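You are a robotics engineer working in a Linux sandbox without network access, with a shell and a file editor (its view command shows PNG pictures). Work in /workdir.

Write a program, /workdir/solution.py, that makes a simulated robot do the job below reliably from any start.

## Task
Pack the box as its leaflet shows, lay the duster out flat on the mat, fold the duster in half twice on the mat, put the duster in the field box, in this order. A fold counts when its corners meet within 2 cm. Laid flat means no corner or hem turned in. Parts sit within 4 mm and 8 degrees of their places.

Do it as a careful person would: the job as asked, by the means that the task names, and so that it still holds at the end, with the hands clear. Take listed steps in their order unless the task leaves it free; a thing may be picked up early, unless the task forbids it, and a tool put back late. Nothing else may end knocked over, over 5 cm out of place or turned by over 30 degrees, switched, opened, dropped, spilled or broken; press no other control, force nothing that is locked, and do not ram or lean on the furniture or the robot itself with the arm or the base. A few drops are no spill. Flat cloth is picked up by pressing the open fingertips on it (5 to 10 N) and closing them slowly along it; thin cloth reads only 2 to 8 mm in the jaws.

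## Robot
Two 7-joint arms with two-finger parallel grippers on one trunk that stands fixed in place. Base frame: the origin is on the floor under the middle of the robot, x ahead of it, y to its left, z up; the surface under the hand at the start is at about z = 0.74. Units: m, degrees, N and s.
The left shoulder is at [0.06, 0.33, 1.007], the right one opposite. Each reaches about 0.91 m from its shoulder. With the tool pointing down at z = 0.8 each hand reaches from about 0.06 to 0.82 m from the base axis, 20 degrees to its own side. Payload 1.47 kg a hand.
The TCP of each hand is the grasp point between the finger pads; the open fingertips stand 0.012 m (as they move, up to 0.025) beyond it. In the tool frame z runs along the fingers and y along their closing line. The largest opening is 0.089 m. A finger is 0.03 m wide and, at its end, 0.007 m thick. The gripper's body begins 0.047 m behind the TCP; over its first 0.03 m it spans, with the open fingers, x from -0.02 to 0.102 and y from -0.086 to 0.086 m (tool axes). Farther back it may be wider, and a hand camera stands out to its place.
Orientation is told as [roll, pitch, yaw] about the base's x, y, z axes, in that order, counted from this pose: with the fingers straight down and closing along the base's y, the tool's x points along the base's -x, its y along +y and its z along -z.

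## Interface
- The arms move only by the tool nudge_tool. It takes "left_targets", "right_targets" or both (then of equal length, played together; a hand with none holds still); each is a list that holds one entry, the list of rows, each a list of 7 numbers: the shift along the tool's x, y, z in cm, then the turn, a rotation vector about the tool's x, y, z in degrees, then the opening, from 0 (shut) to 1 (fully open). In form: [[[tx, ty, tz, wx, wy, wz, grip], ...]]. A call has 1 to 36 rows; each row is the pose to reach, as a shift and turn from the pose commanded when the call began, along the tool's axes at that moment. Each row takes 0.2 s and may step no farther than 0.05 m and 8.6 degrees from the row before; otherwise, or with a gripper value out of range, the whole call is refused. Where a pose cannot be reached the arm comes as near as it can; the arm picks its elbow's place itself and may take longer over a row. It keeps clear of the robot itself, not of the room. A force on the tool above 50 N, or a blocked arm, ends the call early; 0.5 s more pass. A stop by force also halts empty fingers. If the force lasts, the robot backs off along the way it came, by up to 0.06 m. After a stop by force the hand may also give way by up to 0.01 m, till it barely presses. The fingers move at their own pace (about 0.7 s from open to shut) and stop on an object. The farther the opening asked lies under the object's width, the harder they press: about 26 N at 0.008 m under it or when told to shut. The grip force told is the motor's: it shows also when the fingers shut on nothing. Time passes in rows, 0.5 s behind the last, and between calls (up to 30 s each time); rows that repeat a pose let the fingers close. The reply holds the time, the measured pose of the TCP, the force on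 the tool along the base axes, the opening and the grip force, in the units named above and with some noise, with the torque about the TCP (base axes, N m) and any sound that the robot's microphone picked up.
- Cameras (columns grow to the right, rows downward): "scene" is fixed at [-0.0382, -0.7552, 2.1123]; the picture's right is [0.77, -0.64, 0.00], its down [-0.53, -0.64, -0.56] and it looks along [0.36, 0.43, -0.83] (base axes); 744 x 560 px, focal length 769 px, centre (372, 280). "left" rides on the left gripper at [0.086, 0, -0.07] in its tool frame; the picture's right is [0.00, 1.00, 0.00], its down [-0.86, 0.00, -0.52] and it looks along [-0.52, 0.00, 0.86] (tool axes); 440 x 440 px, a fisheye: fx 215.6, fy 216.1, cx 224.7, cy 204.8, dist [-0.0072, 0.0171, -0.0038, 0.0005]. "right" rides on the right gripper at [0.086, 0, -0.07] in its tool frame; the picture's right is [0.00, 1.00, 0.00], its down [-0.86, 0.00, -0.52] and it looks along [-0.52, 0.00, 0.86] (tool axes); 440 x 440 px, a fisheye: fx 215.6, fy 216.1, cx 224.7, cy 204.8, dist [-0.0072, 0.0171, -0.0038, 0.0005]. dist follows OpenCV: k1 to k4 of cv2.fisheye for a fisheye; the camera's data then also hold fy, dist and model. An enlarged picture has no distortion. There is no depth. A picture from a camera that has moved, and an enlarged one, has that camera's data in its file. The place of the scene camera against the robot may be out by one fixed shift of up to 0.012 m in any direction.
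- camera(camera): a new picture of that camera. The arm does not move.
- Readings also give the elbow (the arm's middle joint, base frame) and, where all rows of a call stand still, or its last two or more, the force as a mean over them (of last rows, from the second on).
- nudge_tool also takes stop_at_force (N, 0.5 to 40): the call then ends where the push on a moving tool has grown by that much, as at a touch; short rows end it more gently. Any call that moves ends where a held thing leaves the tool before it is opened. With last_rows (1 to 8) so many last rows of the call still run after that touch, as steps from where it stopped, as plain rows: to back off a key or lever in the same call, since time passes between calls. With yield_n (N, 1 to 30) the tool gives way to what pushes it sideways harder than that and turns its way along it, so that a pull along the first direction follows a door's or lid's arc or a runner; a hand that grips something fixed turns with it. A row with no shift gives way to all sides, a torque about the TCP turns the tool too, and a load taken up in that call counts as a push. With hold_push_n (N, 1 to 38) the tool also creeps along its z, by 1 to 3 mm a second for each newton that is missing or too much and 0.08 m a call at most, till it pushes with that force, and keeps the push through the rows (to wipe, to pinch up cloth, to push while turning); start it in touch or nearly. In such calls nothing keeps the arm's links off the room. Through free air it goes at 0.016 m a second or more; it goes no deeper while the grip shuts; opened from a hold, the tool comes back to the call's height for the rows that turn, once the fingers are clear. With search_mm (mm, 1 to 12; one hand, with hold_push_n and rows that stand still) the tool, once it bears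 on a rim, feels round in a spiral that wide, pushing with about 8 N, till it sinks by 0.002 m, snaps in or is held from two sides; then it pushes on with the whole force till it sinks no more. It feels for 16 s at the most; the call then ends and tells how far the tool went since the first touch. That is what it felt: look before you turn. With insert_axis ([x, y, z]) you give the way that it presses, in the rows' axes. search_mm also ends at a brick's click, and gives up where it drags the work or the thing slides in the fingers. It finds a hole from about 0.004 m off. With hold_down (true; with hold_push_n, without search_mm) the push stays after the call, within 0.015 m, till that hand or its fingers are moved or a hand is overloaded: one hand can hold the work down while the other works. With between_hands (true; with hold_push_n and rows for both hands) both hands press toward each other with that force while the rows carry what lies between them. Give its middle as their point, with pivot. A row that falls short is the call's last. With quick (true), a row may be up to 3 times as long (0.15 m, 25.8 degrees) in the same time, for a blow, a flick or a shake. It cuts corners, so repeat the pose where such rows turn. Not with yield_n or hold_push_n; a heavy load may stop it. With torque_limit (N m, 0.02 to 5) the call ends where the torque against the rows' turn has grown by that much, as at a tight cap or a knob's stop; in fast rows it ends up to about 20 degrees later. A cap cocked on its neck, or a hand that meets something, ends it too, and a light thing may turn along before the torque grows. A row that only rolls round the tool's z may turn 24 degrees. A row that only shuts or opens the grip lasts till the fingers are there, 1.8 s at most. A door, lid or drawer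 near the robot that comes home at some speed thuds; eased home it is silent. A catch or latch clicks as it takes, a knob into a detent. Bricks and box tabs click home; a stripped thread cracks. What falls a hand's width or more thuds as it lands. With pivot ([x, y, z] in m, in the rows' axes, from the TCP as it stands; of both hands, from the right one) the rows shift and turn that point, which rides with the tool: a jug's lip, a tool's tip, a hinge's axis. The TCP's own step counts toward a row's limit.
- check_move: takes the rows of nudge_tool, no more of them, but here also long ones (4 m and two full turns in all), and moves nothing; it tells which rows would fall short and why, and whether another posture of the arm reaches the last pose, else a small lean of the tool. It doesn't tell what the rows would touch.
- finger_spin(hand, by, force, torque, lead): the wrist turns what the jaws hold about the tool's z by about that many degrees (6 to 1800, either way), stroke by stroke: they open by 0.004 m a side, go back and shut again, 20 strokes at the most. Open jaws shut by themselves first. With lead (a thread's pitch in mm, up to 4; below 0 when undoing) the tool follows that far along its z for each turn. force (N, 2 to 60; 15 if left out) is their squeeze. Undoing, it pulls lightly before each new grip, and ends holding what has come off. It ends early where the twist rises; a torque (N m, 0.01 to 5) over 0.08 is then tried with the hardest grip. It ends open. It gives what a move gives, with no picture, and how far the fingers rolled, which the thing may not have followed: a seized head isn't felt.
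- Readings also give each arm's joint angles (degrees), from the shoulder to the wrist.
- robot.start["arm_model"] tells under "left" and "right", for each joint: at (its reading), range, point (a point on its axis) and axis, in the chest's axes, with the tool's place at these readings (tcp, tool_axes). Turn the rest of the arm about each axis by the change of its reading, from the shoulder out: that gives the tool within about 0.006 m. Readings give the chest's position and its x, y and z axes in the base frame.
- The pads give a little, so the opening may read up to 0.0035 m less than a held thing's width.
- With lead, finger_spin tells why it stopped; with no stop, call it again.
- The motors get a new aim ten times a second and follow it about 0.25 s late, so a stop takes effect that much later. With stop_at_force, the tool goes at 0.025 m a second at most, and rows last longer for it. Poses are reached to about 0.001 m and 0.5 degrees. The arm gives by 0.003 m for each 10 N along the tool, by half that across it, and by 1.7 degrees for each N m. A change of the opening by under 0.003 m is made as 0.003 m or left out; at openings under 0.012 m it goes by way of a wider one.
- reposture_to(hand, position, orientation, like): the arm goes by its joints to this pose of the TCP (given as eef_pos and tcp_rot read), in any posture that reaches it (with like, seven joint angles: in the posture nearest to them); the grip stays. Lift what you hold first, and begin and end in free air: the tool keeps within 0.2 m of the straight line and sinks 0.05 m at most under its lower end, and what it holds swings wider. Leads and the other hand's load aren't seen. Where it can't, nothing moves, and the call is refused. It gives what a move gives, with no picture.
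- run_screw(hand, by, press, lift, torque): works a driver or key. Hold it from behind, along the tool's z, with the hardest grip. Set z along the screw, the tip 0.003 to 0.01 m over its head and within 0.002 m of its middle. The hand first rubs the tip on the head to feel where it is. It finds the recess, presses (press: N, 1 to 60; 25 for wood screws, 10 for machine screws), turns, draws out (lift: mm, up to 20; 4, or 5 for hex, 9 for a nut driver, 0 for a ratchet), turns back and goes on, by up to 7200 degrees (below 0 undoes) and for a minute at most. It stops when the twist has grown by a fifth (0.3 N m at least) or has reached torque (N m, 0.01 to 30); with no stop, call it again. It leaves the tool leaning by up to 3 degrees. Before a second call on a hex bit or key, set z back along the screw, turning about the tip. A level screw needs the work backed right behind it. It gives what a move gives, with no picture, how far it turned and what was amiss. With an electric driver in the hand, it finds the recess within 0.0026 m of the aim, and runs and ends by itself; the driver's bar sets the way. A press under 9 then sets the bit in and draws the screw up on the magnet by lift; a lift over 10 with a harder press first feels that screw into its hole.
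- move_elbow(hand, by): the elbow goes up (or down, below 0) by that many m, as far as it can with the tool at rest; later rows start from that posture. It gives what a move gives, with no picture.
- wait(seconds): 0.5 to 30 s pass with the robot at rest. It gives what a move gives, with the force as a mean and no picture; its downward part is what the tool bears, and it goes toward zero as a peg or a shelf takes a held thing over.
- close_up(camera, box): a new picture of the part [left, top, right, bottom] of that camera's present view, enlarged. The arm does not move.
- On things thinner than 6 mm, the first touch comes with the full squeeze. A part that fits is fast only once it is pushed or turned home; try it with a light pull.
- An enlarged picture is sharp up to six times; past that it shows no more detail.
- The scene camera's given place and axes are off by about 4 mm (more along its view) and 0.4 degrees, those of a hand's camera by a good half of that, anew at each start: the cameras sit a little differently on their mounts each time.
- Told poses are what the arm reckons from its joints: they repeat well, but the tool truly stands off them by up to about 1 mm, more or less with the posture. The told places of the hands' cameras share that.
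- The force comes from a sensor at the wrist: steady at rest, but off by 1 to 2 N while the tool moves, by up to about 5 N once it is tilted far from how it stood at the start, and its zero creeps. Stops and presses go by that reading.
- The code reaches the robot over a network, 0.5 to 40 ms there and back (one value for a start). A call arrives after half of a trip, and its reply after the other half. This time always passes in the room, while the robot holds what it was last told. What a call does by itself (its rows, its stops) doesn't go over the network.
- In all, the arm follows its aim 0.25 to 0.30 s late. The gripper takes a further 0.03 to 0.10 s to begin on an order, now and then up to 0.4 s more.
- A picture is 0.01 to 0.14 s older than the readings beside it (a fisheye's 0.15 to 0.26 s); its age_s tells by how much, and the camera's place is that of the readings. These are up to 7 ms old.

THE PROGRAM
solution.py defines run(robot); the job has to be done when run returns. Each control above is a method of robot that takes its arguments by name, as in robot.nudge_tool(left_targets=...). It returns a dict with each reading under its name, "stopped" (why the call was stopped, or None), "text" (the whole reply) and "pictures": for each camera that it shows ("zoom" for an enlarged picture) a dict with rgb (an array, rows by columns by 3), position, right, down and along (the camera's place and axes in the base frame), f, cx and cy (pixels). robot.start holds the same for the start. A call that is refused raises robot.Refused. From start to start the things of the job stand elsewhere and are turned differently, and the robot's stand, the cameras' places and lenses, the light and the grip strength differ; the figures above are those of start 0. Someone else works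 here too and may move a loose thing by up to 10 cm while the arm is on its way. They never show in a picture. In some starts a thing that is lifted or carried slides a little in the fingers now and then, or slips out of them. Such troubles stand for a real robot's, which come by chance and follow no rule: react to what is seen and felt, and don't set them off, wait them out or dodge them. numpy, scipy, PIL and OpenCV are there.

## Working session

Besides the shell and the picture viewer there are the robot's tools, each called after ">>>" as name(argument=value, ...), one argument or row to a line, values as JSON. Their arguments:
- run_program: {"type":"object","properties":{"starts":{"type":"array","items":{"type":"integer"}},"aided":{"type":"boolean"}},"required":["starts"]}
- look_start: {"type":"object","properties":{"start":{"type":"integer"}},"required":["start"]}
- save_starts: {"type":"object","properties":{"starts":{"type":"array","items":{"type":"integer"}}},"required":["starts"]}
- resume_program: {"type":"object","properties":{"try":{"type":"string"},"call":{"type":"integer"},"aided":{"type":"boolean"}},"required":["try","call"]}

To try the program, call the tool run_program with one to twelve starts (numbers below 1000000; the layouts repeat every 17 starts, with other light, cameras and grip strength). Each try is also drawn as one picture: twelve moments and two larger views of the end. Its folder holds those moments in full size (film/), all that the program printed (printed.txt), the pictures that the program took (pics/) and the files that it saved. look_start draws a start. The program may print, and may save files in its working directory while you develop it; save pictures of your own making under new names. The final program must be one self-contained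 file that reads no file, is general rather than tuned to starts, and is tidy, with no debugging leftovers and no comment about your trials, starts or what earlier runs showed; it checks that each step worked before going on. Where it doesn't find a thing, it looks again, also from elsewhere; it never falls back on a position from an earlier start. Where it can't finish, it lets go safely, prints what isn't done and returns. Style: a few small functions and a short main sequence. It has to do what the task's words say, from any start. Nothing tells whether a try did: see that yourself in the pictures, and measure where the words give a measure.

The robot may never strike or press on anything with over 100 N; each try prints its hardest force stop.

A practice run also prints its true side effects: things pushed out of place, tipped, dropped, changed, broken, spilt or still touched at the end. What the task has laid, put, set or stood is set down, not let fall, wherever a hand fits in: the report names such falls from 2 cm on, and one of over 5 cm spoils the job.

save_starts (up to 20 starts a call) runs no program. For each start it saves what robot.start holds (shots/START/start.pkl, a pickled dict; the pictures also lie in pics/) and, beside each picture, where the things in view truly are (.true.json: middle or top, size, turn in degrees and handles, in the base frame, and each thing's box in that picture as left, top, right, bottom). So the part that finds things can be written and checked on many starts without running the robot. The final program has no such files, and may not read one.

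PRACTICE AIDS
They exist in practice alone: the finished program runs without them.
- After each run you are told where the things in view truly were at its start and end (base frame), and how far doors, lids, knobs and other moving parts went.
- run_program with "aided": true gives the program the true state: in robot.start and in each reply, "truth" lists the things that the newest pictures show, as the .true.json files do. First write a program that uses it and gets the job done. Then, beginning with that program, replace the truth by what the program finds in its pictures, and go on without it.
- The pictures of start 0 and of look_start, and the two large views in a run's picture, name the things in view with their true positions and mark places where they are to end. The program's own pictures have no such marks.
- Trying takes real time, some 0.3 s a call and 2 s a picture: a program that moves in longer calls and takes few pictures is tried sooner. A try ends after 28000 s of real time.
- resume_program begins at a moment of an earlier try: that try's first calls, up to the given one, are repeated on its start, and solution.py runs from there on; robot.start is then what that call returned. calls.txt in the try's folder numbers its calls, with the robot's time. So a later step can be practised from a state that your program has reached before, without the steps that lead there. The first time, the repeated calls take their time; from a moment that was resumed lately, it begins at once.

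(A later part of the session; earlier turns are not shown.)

>>> run_program(
  starts=[65,66,67,69,70,71,72,73,74,75,76,77],
  aided=true,
)

```text
start 65: the program ran to its end; ended at 301 s after 180 calls; force stops 0; side effects: none; picture: runs/090_start65/film.png
truly, at the start (base frame, m): flight pack middle [0.612, -0.393, 0.795], turned 9.0 degrees; flight pack middle [0.591, -0.238, 0.795], turned 98.0 degrees; glue bottle middle [0.561, -0.406, 0.791], turned 103.0 degrees; propeller tube middle [0.614, -0.47, 0.807], turned 176.0 degrees; cell checker middle [0.616, -0.285, 0.778], turned -98.0 degrees; duster middle [0.607, 0.072, 0.762], its own corners [[0.548, 0.163, 0.741], [0.511, 0.102, 0.744], [0.703, -0.046, 0.742], [0.595, 0.109, 0.802]], 21% lying open; mat top [0.482, 0.074, 0.74], turned -90.0 degrees; field box top [0.343, -0.371, 0.746], turned -90.0 degrees; charging chart middle [0.243, -0.714, 0.873], turned 0.0 degrees; field box middle [0.375, -0.371, 0.763], turned -90.0 degrees
truly, at the end (base frame, m): flight pack middle [0.612, -0.393, 0.795], turned 9.0 degrees; flight pack middle [0.591, -0.238, 0.795], turned 98.0 degrees; glue bottle middle [0.561, -0.406, 0.791], turned 103.0 degrees; propeller tube middle [0.614, -0.47, 0.807], turned 176.0 degrees; cell checker middle [0.616, -0.285, 0.778], turned -98.0 degrees; duster middle [0.346, -0.378, 0.75], its own corners [[0.423, -0.293, 0.768], [0.411, -0.279, 0.756], [0.43, -0.279, 0.754], [0.423, -0.286, 0.75]], 26% lying open; mat top [0.482, 0.074, 0.74], turned -90.0 degrees; field box top [0.343, -0.371, 0.746], turned -90.0 degrees; field box middle [0.375, -0.371, 0.763], turned -90.0 degrees; folded teal t-shirt middle [0.378, 0.511, 0.771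], turned -89.0 degrees; folded teal t-shirt middle [0.376, 0.503, 0.75], turned -91.0 degrees; charging chart middle [0.243, -0.714, 0.873], turned 0.0 degrees

start 66: the program ran to its end; ended at 431 s after 239 calls; force stops 0; side effects: none; picture: runs/090_start66/film.png
truly, at the start (base frame, m): flight pack middle [0.558, -0.376, 0.795], turned 163.0 degrees; flight pack middle [0.67, -0.433, 0.795], turned 2.0 degrees; glue bottle middle [0.695, -0.307, 0.791], turned 88.0 degrees; propeller tube middle [0.64, -0.329, 0.807], turned -62.0 degrees; cell checker middle [0.545, -0.591, 0.778], turned 18.0 degrees; duster middle [0.614, 0.017, 0.761], its own corners [[0.553, 0.106, 0.741], [0.524, 0.035, 0.745], [0.737, -0.085, 0.741], [0.591, 0.059, 0.781]], 18% lying open; mat top [0.482, 0.024, 0.74], turned -90.0 degrees; field box top [0.343, -0.421, 0.746], turned -90.0 degrees; charging chart middle [0.243, -0.764, 0.873], turned 0.0 degrees; field box middle [0.375, -0.421, 0.763], turned -90.0 degrees; folded teal t-shirt middle [0.378, 0.461, 0.771], turned -89.0 degrees
truly, at the end (base frame, m): flight pack middle [0.558, -0.376, 0.795], turned 163.0 degrees; flight pack middle [0.67, -0.433, 0.795], turned 2.0 degrees; glue bottle middle [0.695, -0.307, 0.791], turned 88.0 degrees; propeller tube middle [0.64, -0.329, 0.807], turned -62.0 degrees; cell checker middle [0.545, -0.591, 0.778], turned 18.0 degrees; duster middle [0.463, 0.006, 0.744], its own corners [[0.565, -0.066, 0.759], [0.555, -0.031, 0.75], [0.578, -0.042, 0.742], [0.549, -0.037, 0.742]], 27% lying open; mat top [0.482, 0.024, 0.74], turned -90.0 degrees; field box top [0.343, -0.421, 0.746], turned -90.0 degrees; field box middle [0.375, -0.421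, 0.763], turned -90.0 degrees; folded teal t-shirt middle [0.378, 0.461, 0.771], turned -89.0 degrees; folded teal t-shirt middle [0.376, 0.453, 0.75], turned -91.0 degrees

start 67: the program ran to its end; ended at 348 s after 195 calls; force stops 0; side effects: none; picture: runs/090_start67/film.png
truly, at the start (base frame, m): flight pack middle [0.552, -0.423, 0.795], turned -77.0 degrees; flight pack middle [0.62, -0.469, 0.795], turned 43.0 degrees; glue bottle middle [0.632, -0.526, 0.791], turned 77.0 degrees; propeller tube middle [0.649, -0.312, 0.807], turned 134.0 degrees; cell checker middle [0.557, -0.355, 0.778], turned -84.0 degrees; duster middle [0.622, 0.074, 0.762], its own corners [[0.565, 0.154, 0.741], [0.529, 0.101, 0.741], [0.732, -0.02, 0.745], [0.603, 0.13, 0.754]], 18% lying open; mat top [0.482, 0.024, 0.74], turned -90.0 degrees; field box top [0.343, -0.421, 0.746], turned -90.0 degrees; field box middle [0.375, -0.421, 0.763], turned -90.0 degrees
truly, at the end (base frame, m): flight pack middle [0.552, -0.423, 0.795], turned -77.0 degrees; flight pack middle [0.62, -0.469, 0.795], turned 43.0 degrees; glue bottle middle [0.632, -0.526, 0.791], turned 77.0 degrees; propeller tube middle [0.649, -0.312, 0.807], turned 134.0 degrees; cell checker middle [0.557, -0.355, 0.778], turned -84.0 degrees; duster middle [0.446, 0.015, 0.76], its own corners [[0.425, 0.126, 0.76], [0.461, -0.037, 0.741], [0.459, 0.088, 0.741], [0.443, 0.102, 0.741]], 21% lying open; mat top [0.482, 0.024, 0.74], turned -90.0 degrees; field box top [0.343, -0.421, 0.746], turned -90.0 degrees; field box middle [0.375, -0.421, 0.763], turned -90.0 degrees; folded teal t-shirt middle [0.378, 0.461, 0.771], turned -89.0 degrees; folded teal t-shirt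 middle [0.376, 0.453, 0.75], turned -91.0 degrees

start 69: the program ran to its end; ended at 348 s after 186 calls; force stops 0; side effects: none; picture: runs/090_start69/film.png
truly, at the start (base frame, m): flight pack middle [0.572, -0.334, 0.795], turned -120.0 degrees; flight pack middle [0.675, -0.358, 0.795], turned 35.0 degrees; glue bottle middle [0.562, -0.432, 0.791], turned 102.0 degrees; propeller tube middle [0.646, -0.458, 0.807], turned 151.0 degrees; cell checker middle [0.619, -0.533, 0.778], turned 120.0 degrees; duster middle [0.592, 0.066, 0.761], its own corners [[0.542, 0.159, 0.741], [0.497, 0.099, 0.747], [0.696, -0.058, 0.741], [0.589, 0.12, 0.749]], 20% lying open; mat top [0.482, 0.024, 0.74], turned -90.0 degrees; field box top [0.343, -0.421, 0.746], turned -90.0 degrees; charging chart middle [0.243, -0.764, 0.873], turned 0.0 degrees; field box middle [0.375, -0.421, 0.763], turned -90.0 degrees
truly, at the end (base frame, m): flight pack middle [0.572, -0.334, 0.795], turned -120.0 degrees; flight pack middle [0.675, -0.358, 0.795], turned 35.0 degrees; glue bottle middle [0.562, -0.432, 0.791], turned 102.0 degrees; propeller tube middle [0.646, -0.458, 0.807], turned 151.0 degrees; cell checker middle [0.619, -0.533, 0.778], turned 120.0 degrees; duster middle [0.469, 0.032, 0.742], its own corners [[0.628, 0.241, 0.741], [0.316, 0.233, 0.741], [0.305, -0.173, 0.741], [0.616, -0.167, 0.749]], 99% lying open; mat top [0.482, 0.024, 0.74], turned -90.0 degrees; field box top [0.343, -0.421, 0.746], turned -90.0 degrees; field box middle [0.375, -0.421, 0.763], turned -90.0 degrees; folded teal t-shirt middle [0.378, 0.461, 0.771], turned -89.0 degrees; folded teal t-shirt middle [0.376, 0.453, 0.75], turned -91.0 degrees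; field box leaflet middle [0.831, -0.359, 0.873], turned -97.0 degrees

start 70: the program ran to its end; ended at 261 s after 156 calls; force stops 0; side effects: none; picture: runs/090_start70/film.png
truly, at the start (base frame, m): flight pack middle [0.556, -0.217, 0.795], turned -31.0 degrees; flight pack middle [0.603, -0.375, 0.795], turned -69.0 degrees; glue bottle middle [0.565, -0.317, 0.791], turned 136.0 degrees; propeller tube middle [0.665, -0.21, 0.807], turned 82.0 degrees; cell checker middle [0.558, -0.449, 0.778], turned 124.0 degrees; duster middle [0.619, 0.193, 0.762], its own corners [[0.566, 0.287, 0.741], [0.531, 0.225, 0.753], [0.707, 0.058, 0.744], [0.609, 0.256, 0.763]], 20% lying open; mat top [0.482, 0.124, 0.74], turned -90.0 degrees; field box top [0.343, -0.321, 0.746], turned -90.0 degrees; field box middle [0.375, -0.321, 0.763], turned -90.0 degrees
truly, at the end (base frame, m): flight pack middle [0.556, -0.217, 0.795], turned -31.0 degrees; flight pack middle [0.603, -0.375, 0.795], turned -69.0 degrees; glue bottle middle [0.565, -0.317, 0.791], turned 136.0 degrees; propeller tube middle [0.665, -0.21, 0.807], turned 82.0 degrees; cell checker middle [0.558, -0.449, 0.778], turned 124.0 degrees; duster middle [0.349, -0.328, 0.75], its own corners [[0.432, -0.234, 0.754], [0.427, -0.227, 0.756], [0.429, -0.227, 0.749], [0.425, -0.239, 0.749]], 26% lying open; mat top [0.482, 0.124, 0.74], turned -90.0 degrees; field box top [0.343, -0.321, 0.746], turned -90.0 degrees; field box middle [0.375, -0.321, 0.763], turned -90.0 degrees; folded teal t-shirt middle [0.378, 0.561, 0.771], turned -89.0 degrees; folded teal t-shirt middle [0.376, 0.553, 0.75], turned -91.0 degrees; charging chart middle [0.243, -0.664, 0.873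], turned 0.0 degrees

start 71: the program ran to its end; ended at 391 s after 214 calls; force stops 0; side effects: none; picture: runs/090_start71/film.png
truly, at the start (base frame, m): flight pack middle [0.554, -0.442, 0.795], turned -119.0 degrees; flight pack middle [0.632, -0.552, 0.795], turned -25.0 degrees; glue bottle middle [0.626, -0.492, 0.791], turned 41.0 degrees; propeller tube middle [0.604, -0.365, 0.807], turned 176.0 degrees; cell checker middle [0.622, -0.287, 0.778], turned -72.0 degrees; duster middle [0.666, 0.005, 0.762], its own corners [[0.605, 0.087, 0.741], [0.569, 0.022, 0.747], [0.776, -0.113, 0.746], [0.716, 0.078, 0.741]], 19% lying open; mat top [0.482, 0.024, 0.74], turned -90.0 degrees; field box top [0.343, -0.421, 0.746], turned -90.0 degrees; charging chart middle [0.243, -0.764, 0.873], turned 0.0 degrees; field box middle [0.375, -0.421, 0.763], turned -90.0 degrees
truly, at the end (base frame, m): flight pack middle [0.554, -0.442, 0.795], turned -119.0 degrees; flight pack middle [0.632, -0.552, 0.795], turned -25.0 degrees; glue bottle middle [0.626, -0.492, 0.791], turned 41.0 degrees; propeller tube middle [0.604, -0.365, 0.807], turned 176.0 degrees; cell checker middle [0.622, -0.287, 0.778], turned -72.0 degrees; duster middle [0.463, 0.023, 0.746], its own corners [[0.572, -0.051, 0.748], [0.58, -0.002, 0.754], [0.586, 0.0, 0.744], [0.568, -0.033, 0.741]], 28% lying open; mat top [0.482, 0.024, 0.74], turned -90.0 degrees; field box top [0.343, -0.421, 0.746], turned -90.0 degrees; field box middle [0.375, -0.421, 0.763], turned -90.0 degrees; folded teal t-shirt middle [0.378, 0.461, 0.771], turned -89.0 degrees; folded teal t-shirt middle [0.376, 0.453, 0.75], turned -91.0 degrees; carton of wheels middle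 [0.937, 0.31, 1.236], turned -88.0 degrees

start 72: the program ran to its end; ended at 357 s after 207 calls; force stops 0; side effects: none; picture: runs/090_start72/film.png
truly, at the start (base frame, m): flight pack middle [0.573, -0.399, 0.795], turned -76.0 degrees; flight pack middle [0.629, -0.392, 0.795], turned -90.0 degrees; glue bottle middle [0.649, -0.498, 0.791], turned 60.0 degrees; propeller tube middle [0.657, -0.307, 0.807], turned -171.0 degrees; cell checker middle [0.582, -0.488, 0.778], turned 131.0 degrees; duster middle [0.688, 0.021, 0.763], its own corners [[0.624, 0.107, 0.741], [0.597, 0.017, 0.748], [0.799, -0.068, 0.741], [0.64, 0.078, 0.784]], 18% lying open; mat top [0.482, 0.024, 0.74], turned -90.0 degrees; field box top [0.343, -0.421, 0.746], turned -90.0 degrees; charging chart middle [0.243, -0.764, 0.873], turned 0.0 degrees; field box middle [0.375, -0.421, 0.763], turned -90.0 degrees
truly, at the end (base frame, m): flight pack middle [0.573, -0.399, 0.795], turned -76.0 degrees; flight pack middle [0.629, -0.392, 0.795], turned -90.0 degrees; glue bottle middle [0.649, -0.498, 0.791], turned 60.0 degrees; propeller tube middle [0.657, -0.307, 0.807], turned -171.0 degrees; cell checker middle [0.582, -0.488, 0.778], turned 131.0 degrees; duster middle [0.349, -0.427, 0.75], its own corners [[0.43, -0.33, 0.761], [0.422, -0.327, 0.753], [0.428, -0.327, 0.747], [0.425, -0.334, 0.747]], 26% lying open; mat top [0.482, 0.024, 0.74], turned -90.0 degrees; field box top [0.343, -0.421, 0.746], turned -90.0 degrees; field box middle [0.375, -0.421, 0.763], turned -90.0 degrees; folded teal t-shirt middle [0.378, 0.461, 0.771], turned -89.0 degrees; folded teal t-shirt middle [0.376, 0.453, 0.75], turned -91.0 degrees;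 charging chart middle [0.243, -0.764, 0.873], turned 0.0 degrees

start 73: the program ran to its end; ended at 357 s after 188 calls; force stops 0; side effects: none; picture: runs/090_start73/film.png
truly, at the start (base frame, m): flight pack middle [0.581, -0.298, 0.795], turned -87.0 degrees; flight pack middle [0.652, -0.301, 0.795], turned -133.0 degrees; glue bottle middle [0.556, -0.403, 0.791], turned -24.0 degrees; propeller tube middle [0.652, -0.373, 0.807], turned -107.0 degrees; cell checker middle [0.589, -0.534, 0.778], turned 133.0 degrees; duster middle [0.691, 0.079, 0.762], its own corners [[0.655, 0.162, 0.741], [0.601, 0.102, 0.741], [0.737, -0.06, 0.741], [0.664, 0.11, 0.79]], 17% lying open; mat top [0.482, 0.024, 0.74], turned -90.0 degrees; field box top [0.343, -0.421, 0.746], turned -90.0 degrees; charging chart middle [0.243, -0.764, 0.873], turned 0.0 degrees; field box middle [0.375, -0.421, 0.763], turned -90.0 degrees
truly, at the end (base frame, m): flight pack middle [0.581, -0.298, 0.795], turned -87.0 degrees; flight pack middle [0.652, -0.301, 0.795], turned -133.0 degrees; glue bottle middle [0.556, -0.403, 0.791], turned -24.0 degrees; propeller tube middle [0.652, -0.373, 0.807], turned -107.0 degrees; cell checker middle [0.589, -0.534, 0.778], turned 133.0 degrees; duster middle [0.469, 0.042, 0.741], its own corners [[0.674, -0.107, 0.741], [0.644, 0.175, 0.741], [0.256, 0.197, 0.741], [0.27, -0.115, 0.751]], 100% lying open; mat top [0.482, 0.024, 0.74], turned -90.0 degrees; field box top [0.343, -0.421, 0.746], turned -90.0 degrees; field box middle [0.375, -0.421, 0.763], turned -90.0 degrees; folded teal t-shirt middle [0.378, 0.461, 0.771], turned -89.0 degrees; folded teal t-shirt middle [0.376, 0.453, 0.75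], turned -91.0 degrees

start 74: the program ran to its end; ended at 472 s after 279 calls; force stops 0; side effects: none; picture: runs/090_start74/film.png
truly, at the start (base frame, m): flight pack middle [0.563, -0.31, 0.795], turned 49.0 degrees; flight pack middle [0.556, -0.393, 0.795], turned 65.0 degrees; glue bottle middle [0.686, -0.542, 0.791], turned -160.0 degrees; propeller tube middle [0.649, -0.461, 0.807], turned 117.0 degrees; cell checker middle [0.677, -0.316, 0.778], turned -128.0 degrees; duster middle [0.652, 0.011, 0.763], its own corners [[0.598, 0.089, 0.741], [0.559, 0.022, 0.747], [0.758, -0.084, 0.763], [0.623, 0.066, 0.781]], 18% lying open; mat top [0.482, 0.024, 0.74], turned -90.0 degrees; field box top [0.344, -0.421, 0.746], turned -90.0 degrees; field box middle [0.375, -0.421, 0.763], turned -90.0 degrees; folded teal t-shirt middle [0.378, 0.461, 0.771], turned -89.0 degrees; folded teal t-shirt middle [0.376, 0.453, 0.75], turned -91.0 degrees
truly, at the end (base frame, m): flight pack middle [0.563, -0.31, 0.795], turned 49.0 degrees; flight pack middle [0.556, -0.393, 0.795], turned 65.0 degrees; glue bottle middle [0.686, -0.542, 0.791], turned -160.0 degrees; propeller tube middle [0.649, -0.461, 0.807], turned 117.0 degrees; cell checker middle [0.677, -0.316, 0.778], turned -128.0 degrees; duster middle [0.341, -0.382, 0.76], its own corners [[0.419, -0.317, 0.754], [0.357, -0.278, 0.748], [0.341, -0.252, 0.771], [0.421, -0.318, 0.753]], 28% lying open; mat top [0.482, 0.024, 0.74], turned -90.0 degrees; field box top [0.344, -0.421, 0.746], turned -90.0 degrees; field box middle [0.375, -0.421, 0.763], turned -90.0 degrees; folded teal t-shirt middle [0.378, 0.461, 0.771], turned -89.0 degrees; folded teal t-shirt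 middle [0.376, 0.453, 0.75], turned -91.0 degrees

start 75: the program ran to its end; ended at 336 s after 182 calls; force stops 0; side effects: none; picture: runs/090_start75/film.png
truly, at the start (base frame, m): flight pack middle [0.472, -0.585, 0.795], turned -90.0 degrees; flight pack middle [0.597, -0.318, 0.795], turned 163.0 degrees; glue bottle middle [0.671, -0.346, 0.791], turned 14.0 degrees; propeller tube middle [0.554, -0.459, 0.807], turned 107.0 degrees; cell checker middle [0.664, -0.404, 0.778], turned 81.0 degrees; duster middle [0.58, 0.056, 0.76], its own corners [[0.527, 0.15, 0.741], [0.481, 0.082, 0.748], [0.683, -0.082, 0.741], [0.572, 0.126, 0.747]], 20% lying open; mat top [0.482, 0.024, 0.74], turned -90.0 degrees; field box top [0.343, -0.421, 0.746], turned -90.0 degrees; field box middle [0.375, -0.421, 0.763], turned -90.0 degrees
truly, at the end (base frame, m): flight pack middle [0.472, -0.585, 0.795], turned -90.0 degrees; flight pack middle [0.597, -0.318, 0.795], turned 163.0 degrees; glue bottle middle [0.671, -0.346, 0.791], turned 14.0 degrees; propeller tube middle [0.554, -0.459, 0.807], turned 107.0 degrees; cell checker middle [0.664, -0.404, 0.778], turned 81.0 degrees; duster middle [0.414, -0.019, 0.741], its own corners [[0.24, 0.175, 0.748], [0.24, -0.09, 0.741], [0.589, -0.215, 0.741], [0.622, 0.08, 0.741]], 98% lying open; mat top [0.482, 0.024, 0.74], turned -90.0 degrees; field box top [0.343, -0.421, 0.746], turned -90.0 degrees; field box middle [0.375, -0.421, 0.763], turned -90.0 degrees; folded teal t-shirt middle [0.378, 0.461, 0.771], turned -89.0 degrees; folded teal t-shirt middle [0.376, 0.453, 0.75], turned -91.0 degrees

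start 76: the program ran to its end; ended at 447 s after 237 calls; force stops 0; side effects: none; picture: runs/090_start76/film.png
truly, at the start (base frame, m): flight pack middle [0.686, -0.327, 0.795], turned -131.0 degrees; flight pack middle [0.547, -0.287, 0.795], turned 8.0 degrees; glue bottle middle [0.567, -0.233, 0.791], turned 123.0 degrees; propeller tube middle [0.64, -0.191, 0.807], turned -92.0 degrees; cell checker middle [0.679, -0.441, 0.778], turned 87.0 degrees; duster middle [0.673, 0.103, 0.763], its own corners [[0.62, 0.199, 0.741], [0.57, 0.119, 0.751], [0.777, 0.001, 0.741], [0.668, 0.119, 0.791]], 17% lying open; mat top [0.482, 0.124, 0.74], turned -90.0 degrees; field box top [0.343, -0.321, 0.746], turned -90.0 degrees; charging chart middle [0.243, -0.664, 0.873], turned 0.0 degrees
truly, at the end (base frame, m): flight pack middle [0.686, -0.327, 0.795], turned -131.0 degrees; flight pack middle [0.547, -0.287, 0.795], turned 8.0 degrees; glue bottle middle [0.567, -0.233, 0.791], turned 123.0 degrees; propeller tube middle [0.64, -0.191, 0.807], turned -92.0 degrees; cell checker middle [0.679, -0.441, 0.778], turned 87.0 degrees; duster middle [0.425, 0.114, 0.756], its own corners [[0.451, 0.234, 0.744], [0.381, 0.102, 0.749], [0.504, 0.033, 0.743], [0.461, 0.065, 0.759]], 24% lying open; mat top [0.482, 0.124, 0.74], turned -90.0 degrees; field box top [0.343, -0.321, 0.746], turned -90.0 degrees; field box middle [0.375, -0.321, 0.763], turned -90.0 degrees; folded teal t-shirt middle [0.378, 0.561, 0.771], turned -89.0 degrees; folded teal t-shirt middle [0.376, 0.553, 0.75], turned -91.0 degrees

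start 77: the program ran to its end; ended at 283 s after 167 calls; force stops 0; side effects: none; picture: runs/090_start77/film.png
truly, at the start (base frame, m): flight pack middle [0.635, -0.551, 0.795], turned 59.0 degrees; flight pack middle [0.505, -0.59, 0.795], turned -6.0 degrees; glue bottle middle [0.565, -0.504, 0.791], turned -115.0 degrees; propeller tube middle [0.555, -0.348, 0.807], turned 18.0 degrees; cell checker middle [0.602, -0.406, 0.778], turned 90.0 degrees; duster middle [0.575, 0.004, 0.76], its own corners [[0.535, 0.104, 0.741], [0.478, 0.043, 0.741], [0.647, -0.127, 0.741], [0.701, 0.019, 0.741]], 22% lying open; mat top [0.482, 0.024, 0.74], turned -90.0 degrees; field box top [0.344, -0.421, 0.746], turned -90.0 degrees; field box middle [0.375, -0.421, 0.763], turned -90.0 degrees; field box leaflet middle [0.848, -0.335, 0.873], turned -97.0 degrees
truly, at the end (base frame, m): flight pack middle [0.635, -0.551, 0.795], turned 59.0 degrees; flight pack middle [0.505, -0.59, 0.795], turned -6.0 degrees; glue bottle middle [0.565, -0.504, 0.791], turned -115.0 degrees; propeller tube middle [0.555, -0.348, 0.807], turned 18.0 degrees; cell checker middle [0.602, -0.406, 0.778], turned 90.0 degrees; duster middle [0.348, -0.424, 0.75], its own corners [[0.426, -0.326, 0.765], [0.422, -0.323, 0.761], [0.426, -0.324, 0.756], [0.423, -0.332, 0.751]], 27% lying open; mat top [0.482, 0.024, 0.74], turned -90.0 degrees; field box top [0.344, -0.421, 0.746], turned -90.0 degrees; field box middle [0.375, -0.421, 0.763], turned -90.0 degrees; folded teal t-shirt middle [0.378, 0.461, 0.771], turned -89.0 degrees; folded teal t-shirt middle [0.376, 0.453, 0.75], turned -91.0 degrees; charging chart middle [0.243, -0.764, 0.873],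 turned 0.0 degrees
```

```bash
cd /workdir; for d in runs/090_start*; do echo "== ${d##*/}"; grep -hE "^(VARIANT|REPORT|TROUBLE|HOLD|THIRD|SETBACK|MEASURE|INBOX|Trace|hang|  NOTE)" $d/log.txt | sed 's/MEASURE \[[^]]*\]/M/; s/REPORT//' | cut -c1-140; done
```

```text
== 090_start65
VARIANT [0]
 None 8 s share 0.194 off 133 bias -57 gaps [170, 307, 11, 187] true [157, 316, 9, 222] 0.21 0.82
hang 0.3500000000000003
hang 0.4400000000000004
hang 0.5180000000000005
  NOTE ["stopped in row 16 (left hand): the force on the tool changed by as much as was asked; the commanded pose now lies on the row's line
THIRD 0.399 [np.float64(0.034), np.float64(0.011)]
  NOTE ["stopped in row 6 (left hand): the force on the tool changed by as much as was asked; the commanded pose now lies on the row's line,
 unfurled 132 s share 0.927 off 21 bias -21 gaps [15, 31, 10, 5] true [16, 22, 3, 1] 0.94 0.765
HOLD 0.023 ({'left': -2.1298468809212636, 'right': -2.1298468809212636}, 0.29, -1)
 redrawn 158 s share 0.982 off 14 bias -28 gaps [4, 15, 19, 3] true [-1, 1, 10, 1] 0.99 0.752
 ironed 179 s share 0.994 off 8 bias -19 gaps [2, 7, 11, 1] true [3, 1, 4, 1] 1.0 0.748
M [0.408 0.309] -88.8 stray 0.0077
M [0.413 0.154] 12.2 stray 0.005
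SETBACK [0. 0.] [0. 0.]
M [0.209 0.158] 10.8 stray 0.0045
SETBACK [0.009 0.   ] [0.012 0.   ]
M [0.209 0.158] 10.6 stray 0.0044
SETBACK [0.009 0.   ] [0.011 0.   ]
INBOX 0.25 -0.0051
== 090_start66
VARIANT [1]
 None 8 s share 0.17 off 123 bias 12 gaps [179, 298, 7, 204] true [165, 285, 12, 237] 0.18 0.815
hang 0.3540000000000003
hang 0.4620000000000004
hang 0.4760000000000004
  NOTE ["stopped in row 15 (right hand): the force on the tool changed by as much as was asked; the commanded pose now lies on the row's lin
THIRD 0.369 []
  NOTE ["stopped in row 5 (right hand): the force on the tool changed by as much as was asked; the commanded pose now lies on the row's line
 unfurled 135 s share 0.79 off 70 bias -21 gaps [42, 5, 87, 16] true [65, 14, 85, 10] 0.78 0.773
HOLD 0.041 ({'left': 10.96057960435445, 'right': 10.96057960435445}, 0.29, -1)
 redrawn 169 s share 0.999 off 13 bias -29 gaps [3, 14, 16, 5] true [-3, 6, 23, 0] 0.98 0.752
 ironed 192 s share 1.019 off 10 bias -16 gaps [0, 5, 13, 0] true [-3, -5, 17, -3] 1.0 0.748
HOLD 0.013 ({'left': 0.3911755844157483, 'right': 0.3911755844157483}, 0.29, 1)
 redrawn 219 s share 0.997 off 18 bias -27 gaps [9, 26, 15, 1] true [3, 25, 20, 0] 0.97 0.753
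 ironed 242 s share 1.005 off 13 bias -32 gaps [4, 18, 13, 0] true [0, 11, 16, -2] 0.99 0.75
HOLD 0.027 ({'left': 90.53936308410914, 'right': -89.46063691589086}, 0.29, 1)
 redrawn 270 s share 1.001 off 16 bias 25 gaps [22, 8, 1, 15] true [23, -1, 0, 16] 0.98 0.755
 ironed 293 s share 1.022 off 7 bias 13 gaps [10, 1, 0, 5] true [8, 0, -1, -2] 1.0 0.76
HOLD 0.015 ({'left': 91.15582052805041, 'right': -88.84417947194959}, 0.29, 1)
 redrawn 322 s share 0.987 off 12 bias -4 gaps [15, 15, 7, 1] true [9, 10, 4, 1] 0.98 0.754
 ironed 345 s share 1.021 off 5 bias -10 gaps [1, 7, 4, 0] true [0, 0, -3, -2] 1.0 0.749
M [0.413 0.314] 89.0 stray 0.0054
M [0.416 0.157] 11.9 stray 0.0042
SETBACK [0.004 0.   ] [0.004 0.   ]
M [0.215 0.165] 7.4 stray 0.0087
SETBACK [0.    0.006] [0. 0.]
TROUBLE the edges of the fold do not meet
TROUBLE the edges of the fold do not meet
== 090_start67
VARIANT [1]
 None 9 s share 0.174 off 138 bias 14 gaps [311, 314, 22, 66] true [332, 369, 20, 58] 0.18 0.822
hang 0.39000000000000035
hang 0.4720000000000004
  NOTE ["stopped in row 17 (left hand): the force on the tool changed by as much as was asked; the commanded pose now lies on the row's line
THIRD 0.352 [np.float64(0.011), np.float64(0.044)]
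  NOTE ["stopped in row 7 (right hand): the force on the tool changed by as much as was asked; the commanded pose now lies on the row's line
 unfurled 121 s share 0.747 off 75 bias -9 gaps [72, 21, 69, 3] true [92, 22, 127, 5] 0.73 0.793
HOLD 0.088 ({'left': 9.277597994152927, 'right': 9.277597994152927}, 0.29, -1)
 redrawn 149 s share 0.874 off 54 bias 16 gaps [60, 9, 48, 4] true [79, -1, 90, -2] 0.86 0.776
HOLD 0.039 ({'left': 90.11931138965788, 'right': 90.11931138965788}, 0.38, 1)
 redrawn 182 s share 1.001 off 16 bias -20 gaps [22, 6, 3, 6] true [15, -3, 1, 1] 0.99 0.751
 ironed 198 s share 1.003 off 7 bias -14 gaps [8, 3, 3, 6] true [0, 7, 1, -1] 0.99 0.75
M [0.41  0.311] 0.2 stray 0.0069
M [0.418 0.157] 12.3 stray 0.0036
SETBACK [0. 0.] [0. 0.]
M [0.214 0.162] 12.6 stray 0.0066
SETBACK [0.009 0.   ] [0.014 0.   ]
M [0.214 0.162] 12.6 stray 0.0065
SETBACK [0.009 0.   ] [0.014 0.   ]
INBOX 0.212 0.0327
TROUBLE the duster does not lie folded in the box
  NOTE ["stopped in row 2 (right hand): the force on the tool changed by as much as was asked; the commanded pose now lies on the row's line
 None 345 s share 0.206 off 146 bias -14 gaps [280, 286, 16, 123] true [307, 352, 64, 171] 0.21 0.801
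TROUBLE the duster does not lie flat
TROUBLE the duster does not lie flat
== 090_start69
VARIANT [0]
 None 8 s share 0.173 off 112 bias -119 gaps [6, 131, 230, 358] true [90, 136, 216, 375] 0.2 0.812
hang 0.3280000000000003
hang 0.4360000000000004
hang 0.41000000000000036
hang 0.5120000000000005
  NOTE ["stopped in row 16 (left hand): the force on the tool changed by as much as was asked; the commanded pose now lies on the row's line
THIRD 0.381 [np.float64(0.028), np.float64(0.013)]
  NOTE ["stopped in row 9 (left hand): the force on the tool changed by as much as was asked; the commanded pose now lies on the row's line,
 unfurled 154 s share 0.855 off 55 bias -21 gaps [45, 38, 14, 15] true [48, 42, 7, 1] 0.87 0.766
HOLD 0.054 ({'left': 4.862913021673194, 'right': 4.862913021673194}, 0.29, -1)
 redrawn 181 s share 0.962 off 11 bias -26 gaps [1, 15, 17, 7] true [8, 8, 7, -1] 0.99 0.75
 ironed 202 s share 0.969 off 10 bias -21 gaps [2, 6, 15, 2] true [8, -3, 5, 6] 1.0 0.748
HOLD 0.019 ({'left': 2.4330395121124866, 'right': 2.4330395121124866}, 0.29, 1)
 redrawn 229 s share 0.976 off 12 bias -25 gaps [3, 17, 15, 6] true [2, 9, 7, 0] 1.0 0.751
 ironed 253 s share 0.985 off 9 bias -18 gaps [0, 6, 14, 3] true [5, -2, 5, 4] 1.0 0.749
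HOLD 0.026 ({'left': -90.565099401091, 'right': 89.434900598909}, 0.29, -1)
 redrawn 282 s share 0.969 off 10 bias 8 gaps [11, 1, 9, 7] true [15, -2, 2, 4] 0.99 0.758
 ironed 308 s share 0.988 off 6 bias 12 gaps [6, 2, 1, 8] true [4, -3, 3, 2] 1.0 0.761
HOLD 0.021 ({'left': -89.52363988599444, 'right': 90.47636011400556}, 0.29, -1)
 redrawn 344 s share 0.967 off 7 bias -19 gaps [0, 11, 8, 1] true [7, 6, 3, 9] 0.99 0.751
TROUBLE the duster does not lie flat
TROUBLE the duster does not lie flat
== 090_start70
VARIANT [0]
 None 10 s share 0.197 off 128 bias 28 gaps [306, 325, 18, 40] true [333, 396, 25, 32] 0.2 0.819
hang 0.3520000000000003
hang 0.4740000000000004
THIRD 0.379 [np.float64(0.009), np.float64(0.105)]
  NOTE ["stopped in row 12 (left hand): the force on the tool changed by as much as was asked; the commanded pose now lies on the row's line
 unfurled 116 s share 0.957 off 24 bias -17 gaps [20, 24, 9, 8] true [34, 23, 0, -3] 0.94 0.76
 ironed 139 s share 0.994 off 9 bias -3 gaps [7, 7, 3, 2] true [17, 0, 0, 2] 0.98 0.756
M [0.414 0.309] 89.8 stray 0.0095
M [0.417 0.156] 12.3 stray 0.0047
SETBACK [0. 0.] [0.004 0.   ]
M [0.213 0.159] 13.3 stray 0.0045
SETBACK [0. 0.] [0.011 0.   ]
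M [0.213 0.159] 13.3 stray 0.0048
SETBACK [0. 0.] [0.011 0.   ]
INBOX 0.247 -0.0089
== 090_start71
VARIANT [0]
 None 8 s share 0.191 off 138 bias 80 gaps [321, 61, 295, 18] true [334, 50, 288, 12] 0.19 0.811
hang 0.3120000000000003
hang 0.4340000000000004
hang 0.4500000000000004
  NOTE ["stopped in row 17 (right hand): the force on the tool changed by as much as was asked; the commanded pose now lies on the row's lin
THIRD 0.367 []
  NOTE ["stopped in row 8 (left hand): the force on the tool changed by as much as was asked; the commanded pose now lies on the row's line,
 unfurled 138 s share 0.799 off 59 bias -19 gaps [38, 10, 69, 19] true [65, 4, 63, 13] 0.79 0.769
HOLD 0.06 ({'left': 7.181615048093647, 'right': 7.181615048093647}, 0.29, -1)
 redrawn 164 s share 0.914 off 46 bias -20 gaps [13, 6, 31, 5] true [4, -1, 43, -2] 0.9 0.77
HOLD 0.018 ({'left': 0.9863605746191979, 'right': 0.9863605746191979}, 0.29, 1)
 redrawn 194 s share 0.972 off 15 bias -25 gaps [3, 18, 9, 4] true [2, 26, 4, 7] 0.96 0.754
 ironed 216 s share 1.013 off 13 bias -24 gaps [2, 19, 4, 1] true [0, 27, -1, 2] 1.0 0.748
HOLD 0.009 ({'left': 86.70671606758663, 'right': -93.29328393241337}, 0.29, 1)
 redrawn 244 s share 1.0 off 14 bias 31 gaps [14, 2, 1, 20] true [18, -4, -4, 24] 0.98 0.758
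 ironed 265 s share 1.021 off 4 bias 2 gaps [4, 3, 1, 1] true [3, 2, -5, -1] 0.99 0.757
HOLD 0.011 ({'left': 89.75217829338322, 'right': -90.24782170661678}, 0.29, 1)
 redrawn 294 s share 0.992 off 9 bias 4 gaps [8, 1, 3, 1] true [12, 5, -2, 1] 0.98 0.754
 ironed 307 s share 1.015 off 6 bias -5 gaps [0, 0, 3, 1] true [3, 3, -2, 1] 1.0 0.746
M [0.413 0.312] 86.9 stray 0.0042
M [0.417 0.155] 12.0 stray 0.0029
SETBACK [0. 0.] [0. 0.]
M [0.219 0.163] 11.7 stray 0.0122
SETBACK [0.    0.011] [0. 0.]
TROUBLE the edges of the fold do not meet
TROUBLE the edges of the fold do not meet
== 090_start72
VARIANT [1]
 None 8 s share 0.176 off 98 bias -72 gaps [5, 108, 253, 347] true [113, 134, 244, 338] 0.18 0.802
hang 0.27000000000000024
hang 0.49600000000000044
  NOTE ["stopped in row 18 (left hand): the force on the tool changed by as much as was asked; the commanded pose now lies on the row's line
THIRD 0.382 [np.float64(0.062), np.float64(0.009)]
  NOTE ["stopped in row 7 (left hand): the force on the tool changed by as much as was asked; the commanded pose now lies on the row's line,
 unfurled 120 s share 0.947 off 21 bias -23 gaps [6, 27, 18, 12] true [6, 18, 9, -3] 0.95 0.765
 ironed 143 s share 1.001 off 10 bias -16 gaps [2, 14, 2, 2] true [0, 17, -2, 3] 1.0 0.752
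HOLD 0.011 ({'left': -5.062028302080876, 'right': -5.062028302080876}, 0.29, -1)
 redrawn 169 s share 0.981 off 13 bias -21 gaps [3, 12, 17, 17] true [-1, 0, 8, 22] 0.98 0.755
 ironed 190 s share 1.005 off 10 bias -15 gaps [1, 5, 13, 3] true [-3, 0, 5, 4] 1.0 0.749
HOLD 0.012 ({'left': 2.948217757814575, 'right': 2.948217757814575}, 0.29, 1)
 redrawn 218 s share 1.011 off 10 bias -23 gaps [1, 14, 12, 3] true [-4, -2, 6, 2] 1.0 0.75
 ironed 240 s share 1.014 off 5 bias -8 gaps [1, 7, 3, 2] true [-4, -2, -2, 2] 1.0 0.747
M [0.412 0.313] -88.8 stray 0.0026
M [0.415 0.157] 12.4 stray 0.0036
SETBACK [0. 0.] [0. 0.]
M [0.211 0.157] 12.6 stray 0.0027
SETBACK [0. 0.] [0.01 0.  ]
M [0.211 0.157] 12.5 stray 0.0027
SETBACK [0. 0.] [0.01 0.  ]
INBOX 0.244 -0.0072
== 090_start73
VARIANT [0]
 None 8 s share 0.174 off 121 bias 3 gaps [314, 220, 176, 1] true [322, 291, 193, 18] 0.17 0.827
hang 0.5620000000000005
  NOTE ["stopped in row 6 (right hand): the force on the tool changed by as much as was asked; the commanded pose now lies on the row's line
THIRD 0.308 [np.float64(0.029), np.float64(0.076)]
  NOTE ["stopped in row 8 (right hand): the force on the tool changed by as much as was asked; the commanded pose now lies on the row's line
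 unfurled 107 s share 0.97 off 23 bias -13 gaps [26, 9, 1, 1] true [46, 0, 2, -3] 0.96 0.764
 ironed 129 s share 0.992 off 22 bias -25 gaps [29, 0, 1, 1] true [48, 0, 0, -5] 0.98 0.755
HOLD 0.006 ({'left': 5.787952542654807, 'right': 5.787952542654807}, 0.38, -1)
 redrawn 157 s share 1.009 off 10 bias -14 gaps [10, 2, 9, 15] true [-1, -2, -2, 7] 1.0 0.752
 ironed 180 s share 1.008 off 11 bias -3 gaps [3, 2, 7, 15] true [-2, 0, -5, 7] 1.0 0.75
HOLD 0.012 ({'left': -2.428340124092415, 'right': -2.428340124092415}, 0.38, 1)
 redrawn 207 s share 0.985 off 23 bias -35 gaps [32, 6, 2, 13] true [24, -3, -2, 6] 0.98 0.752
TROUBLE the place is out of reach
 ironed 212 s share 0.987 off 23 bias -35 gaps [32, 6, 2, 13] true [24, -2, -2, 6] 0.98 0.752
HOLD 0.072 ({'left': -94.16514796441149, 'right': 85.83485203558851}, 0.38, -1)
 redrawn 242 s share 0.972 off 28 bias 46 gaps [3, 10, 38, 1] true [0, 3, 46, 4] 0.96 0.758
 ironed 265 s share 0.994 off 27 bias 33 gaps [3, 4, 37, 1] true [-1, -1, 45, -3] 0.99 0.757
HOLD 0.023 ({'left': -96.88977279852915, 'right': 83.11022720147085}, 0.38, -1)
  NOTE ['stopped in row 1 (left hand): the held thing left the tool; the commanded pose is now the measured one']
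 redrawn 304 s share 0.995 off 22 bias -14 gaps [30, 2, 8, 1] true [19, -2, -1, -3] 0.99 0.756
TROUBLE the place is out of reach
 ironed 325 s share 1.006 off 17 bias -21 gaps [24, 2, 2, 1] true [12, -2, -1, -5] 1.0 0.755
HOLD 0.064 ({'left': -2.2602113858678194, 'right': -2.2602113858678194}, 0.38, 1)
 redrawn 354 s share 0.998 off 24 bias -30 gaps [34, 9, 1, 4] true [31, -2, -1, -1] 1.0 0.752
TROUBLE the duster does not lie flat
TROUBLE the duster does not lie flat
== 090_start74
VARIANT [1]
 None 8 s share 0.186 off 122 bias 7 gaps [149, 298, 19, 216] true [158, 297, 36, 246] 0.18 0.808
hang 0.3520000000000003
hang 0.4340000000000004
hang 0.4380000000000004
hang 0.4320000000000004
  NOTE ["stopped in row 16 (right hand): the force on the tool changed by as much as was asked; the commanded pose now lies on the row's lin
THIRD 0.376 []
  NOTE ["stopped in row 9 (right hand): the force on the tool changed by as much as was asked; the commanded pose now lies on the row's line
 unfurled 157 s share 0.827 off 59 bias 7 gaps [73, 19, 37, 5] true [95, 31, 33, -1] 0.81 0.775
HOLD 0.024 ({'left': 13.791274603723025, 'right': 13.791274603723025}, 0.29, -1)
 redrawn 191 s share 1.001 off 15 bias -28 gaps [3, 20, 21, 13] true [-2, 30, 12, 21] 0.98 0.755
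 ironed 214 s share 0.992 off 9 bias -12 gaps [7, 12, 10, 6] true [6, 21, 5, -4] 0.98 0.75
HOLD 0.034 ({'left': 1.3933124908724608, 'right': 1.3933124908724608}, 0.29, -1)
 redrawn 240 s share 1.01 off 12 bias -26 gaps [4, 16, 18, 2] true [0, 23, 9, -2] 0.99 0.75
 ironed 259 s share 1.008 off 13 bias -28 gaps [2, 19, 13, 3] true [1, 25, 7, -3] 0.99 0.749
HOLD 0.042 ({'left': 92.76515411768435, 'right': -87.23484588231565}, 0.29, 1)
 redrawn 285 s share 0.971 off 16 bias 32 gaps [21, 6, 2, 21] true [17, 1, -2, 23] 0.97 0.759
 ironed 306 s share 1.019 off 4 bias 2 gaps [2, 0, 1, 3] true [-2, -1, -4, 2] 1.0 0.76
HOLD 0.008 ({'left': -89.12090256619007, 'right': 90.87909743380993}, 0.29, -1)
 redrawn 333 s share 1.015 off 5 bias -8 gaps [1, 7, 8, 4] true [-2, -1, 5, -5] 0.98 0.751
M [0.412 0.313] 89.9 stray 0.0043
M [0.417 0.156] 12.3 stray 0.0038
SETBACK [0. 0.] [0. 0.]
M [0.214 0.158] 14.4 stray 0.0068
SETBACK [0.01  0.004] [0.014 0.   ]
M [0.209 0.161] 9.2 stray 0.0076
SETBACK [0.    0.004] [0.008 0.   ]
M [0.209 0.161] 9.1 stray 0.0076
SETBACK [0.    0.004] [0.008 0.   ]
INBOX 0.18 0.0371
TROUBLE the duster does not lie folded in the box
TROUBLE the duster does not lie folded in the box
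== 090_start75
VARIANT [0]
 None 9 s share 0.19 off 114 bias -137 gaps [25, 114, 237, 353] true [80, 98, 224, 363] 0.2 0.809
hang 0.4220000000000004
hang 0.49400000000000044
  NOTE ["stopped in row 9 (left hand): the force on the tool changed by as much as was asked; the commanded pose now lies on the row's line,
THIRD 0.369 [np.float64(0.012), np.float64(0.026)]
  NOTE ["stopped in row 6 (left hand): the force on the tool changed by as much as was asked; the commanded pose now lies on the row's line,
 unfurled 120 s share 0.845 off 63 bias -23 gaps [45, 15, 69, 9] true [63, 17, 125, 2] 0.83 0.767
HOLD 0.083 ({'left': 1.3363198968763754, 'right': 1.3363198968763754}, 0.29, -1)
 redrawn 144 s share 0.868 off 59 bias -33 gaps [45, 21, 64, 7] true [80, 20, 121, 14] 0.86 0.763
HOLD 0.06 ({'left': 91.37433821093875, 'right': 91.37433821093875}, 0.38, 1)
 redrawn 177 s share 0.995 off 21 bias -18 gaps [29, 16, 6, 7] true [34, 0, 2, 1] 0.98 0.754
 ironed 198 s share 0.999 off 20 bias -19 gaps [29, 18, 3, 5] true [33, 3, -3, 1] 0.98 0.754
HOLD 0.019 ({'left': 86.78032935374227, 'right': -93.21967064625773}, 0.38, 1)
 redrawn 226 s share 0.957 off 28 bias 54 gaps [12, 40, 31, 7] true [11, 54, 36, -2] 0.94 0.758
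TROUBLE the place is out of reach
 ironed 232 s share 0.964 off 24 bias 55 gaps [7, 34, 29, 3] true [8, 50, 34, -6] 0.94 0.758
HOLD 0.054 ({'left': 98.6089197479846, 'right': -81.3910802520154}, 0.38, 1)
 redrawn 260 s share 0.975 off 24 bias -35 gaps [34, 14, 5, 26] true [38, 17, 1, 39] 0.96 0.762
 ironed 280 s share 0.989 off 23 bias -58 gaps [31, 0, 2, 29] true [36, 2, 0, 48] 0.98 0.752
HOLD 0.048 ({'left': 1.7529000510894548, 'right': 1.7529000510894548}, 0.38, -1)
 redrawn 311 s share 0.983 off 22 bias -49 gaps [29, 3, 6, 32] true [33, 1, 2, 61] 0.97 0.753
 ironed 332 s share 0.989 off 27 bias -45 gaps [19, 0, 2, 38] true [24, 6, -3, 62] 0.98 0.752
TROUBLE the duster does not lie flat
TROUBLE the duster does not lie flat
== 090_start76
VARIANT [0]
 None 8 s share 0.181 off 131 bias -91 gaps [164, 328, 1, 208] true [181, 329, 5, 214] 0.17 0.835
hang 0.3120000000000003
hang 0.4720000000000004
  NOTE ["stopped in row 18 (left hand): the force on the tool changed by as much as was asked; the commanded pose now lies on the row's line
THIRD 0.387 [np.float64(0.063), np.float64(0.013)]
  NOTE ["stopped in row 14 (left hand): the force on the tool changed by as much as was asked; the commanded pose now lies on the row's line
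  NOTE ['stopped in row 21 (left hand): the held thing left the tool; the commanded pose is now the measured one']
TROUBLE the duster slipped
 failed 114 s share 0.241 off 129 bias -24 gaps [226, 26, 308, 104] true [312, 72, 302, 168] 0.22 0.81
hang 0.22
TROUBLE the place is out of reach
 failed 146 s share 0.18 off 115 bias 56 gaps [263, 339, 19, 95] true [308, 354, 94, 115] 0.19 0.819
hang 0.4300000000000004
hang 0.41400000000000037
hang 0.4420000000000004
hang 0.4800000000000004
  NOTE ["stopped in row 11 (left hand): the force on the tool changed by as much as was asked; the commanded pose now lies on the row's line
THIRD 0.26 [np.float64(0.019), np.float64(0.115)]
  NOTE ['stopped in row 14 (right hand): the held thing left the tool; the commanded pose is now the measured one']
TROUBLE a hand was stopped on its way
 failed 285 s share 0.203 off 135 bias 35 gaps [306, 302, 76, 12] true [328, 326, 100, 81] 0.21 0.811
hang 0.22
TROUBLE the place is out of reach
 failed 319 s share 0.168 off 141 bias -30 gaps [9, 165, 254, 311] true [37, 156, 290, 331] 0.16 0.813
hang 0.3400000000000003
hang 0.4640000000000004
hang 0.4700000000000004
  NOTE ["stopped in row 15 (right hand): the force on the tool changed by as much as was asked; the commanded pose now lies on the row's lin
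THIRD 0.349 [np.float64(0.01), np.float64(0.023)]
  NOTE ["stopped in row 6 (left hand): the force on the tool changed by as much as was asked; the commanded pose now lies on the row's line,
  NOTE ['stopped in row 22 (right hand): the held thing left the tool; the commanded pose is now the measured one']
TROUBLE the duster slipped
 failed 443 s share 0.245 off 149 bias 22 gaps [210, 305, 3, 128] true [221, 317, 72, 161] 0.24 0.797
TROUBLE the duster does not lie flat
TROUBLE the duster does not lie flat
== 090_start77
VARIANT [0]
 None 8 s share 0.195 off 115 bias -90 gaps [5, 130, 226, 350] true [32, 134, 216, 350] 0.22 0.803
hang 0.41800000000000037
hang 0.4560000000000004
hang 0.4460000000000004
THIRD 0.362 [np.float64(0.077), np.float64(0.011)]
  NOTE ["stopped in row 14 (right hand): the force on the tool changed by as much as was asked; the commanded pose now lies on the row's lin
 unfurled 139 s share 1.004 off 8 bias -22 gaps [3, 11, 10, 1] true [-4, 3, 1, 0] 0.99 0.751
 ironed 160 s share 1.029 off 3 bias -9 gaps [1, 5, 3, 1] true [-5, -3, -2, 1] 1.0 0.749
M [0.414 0.314] -87.1 stray 0.0036
M [0.418 0.157] 12.0 stray 0.004
SETBACK [0. 0.] [0. 0.]
M [0.213 0.159] 11.4 stray 0.0023
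SETBACK [0. 0.] [0.007 0.   ]
M [0.213 0.16 ] 11.3 stray 0.0027
SETBACK [0. 0.] [0.006 0.   ]
INBOX 0.246 -0.0092
```

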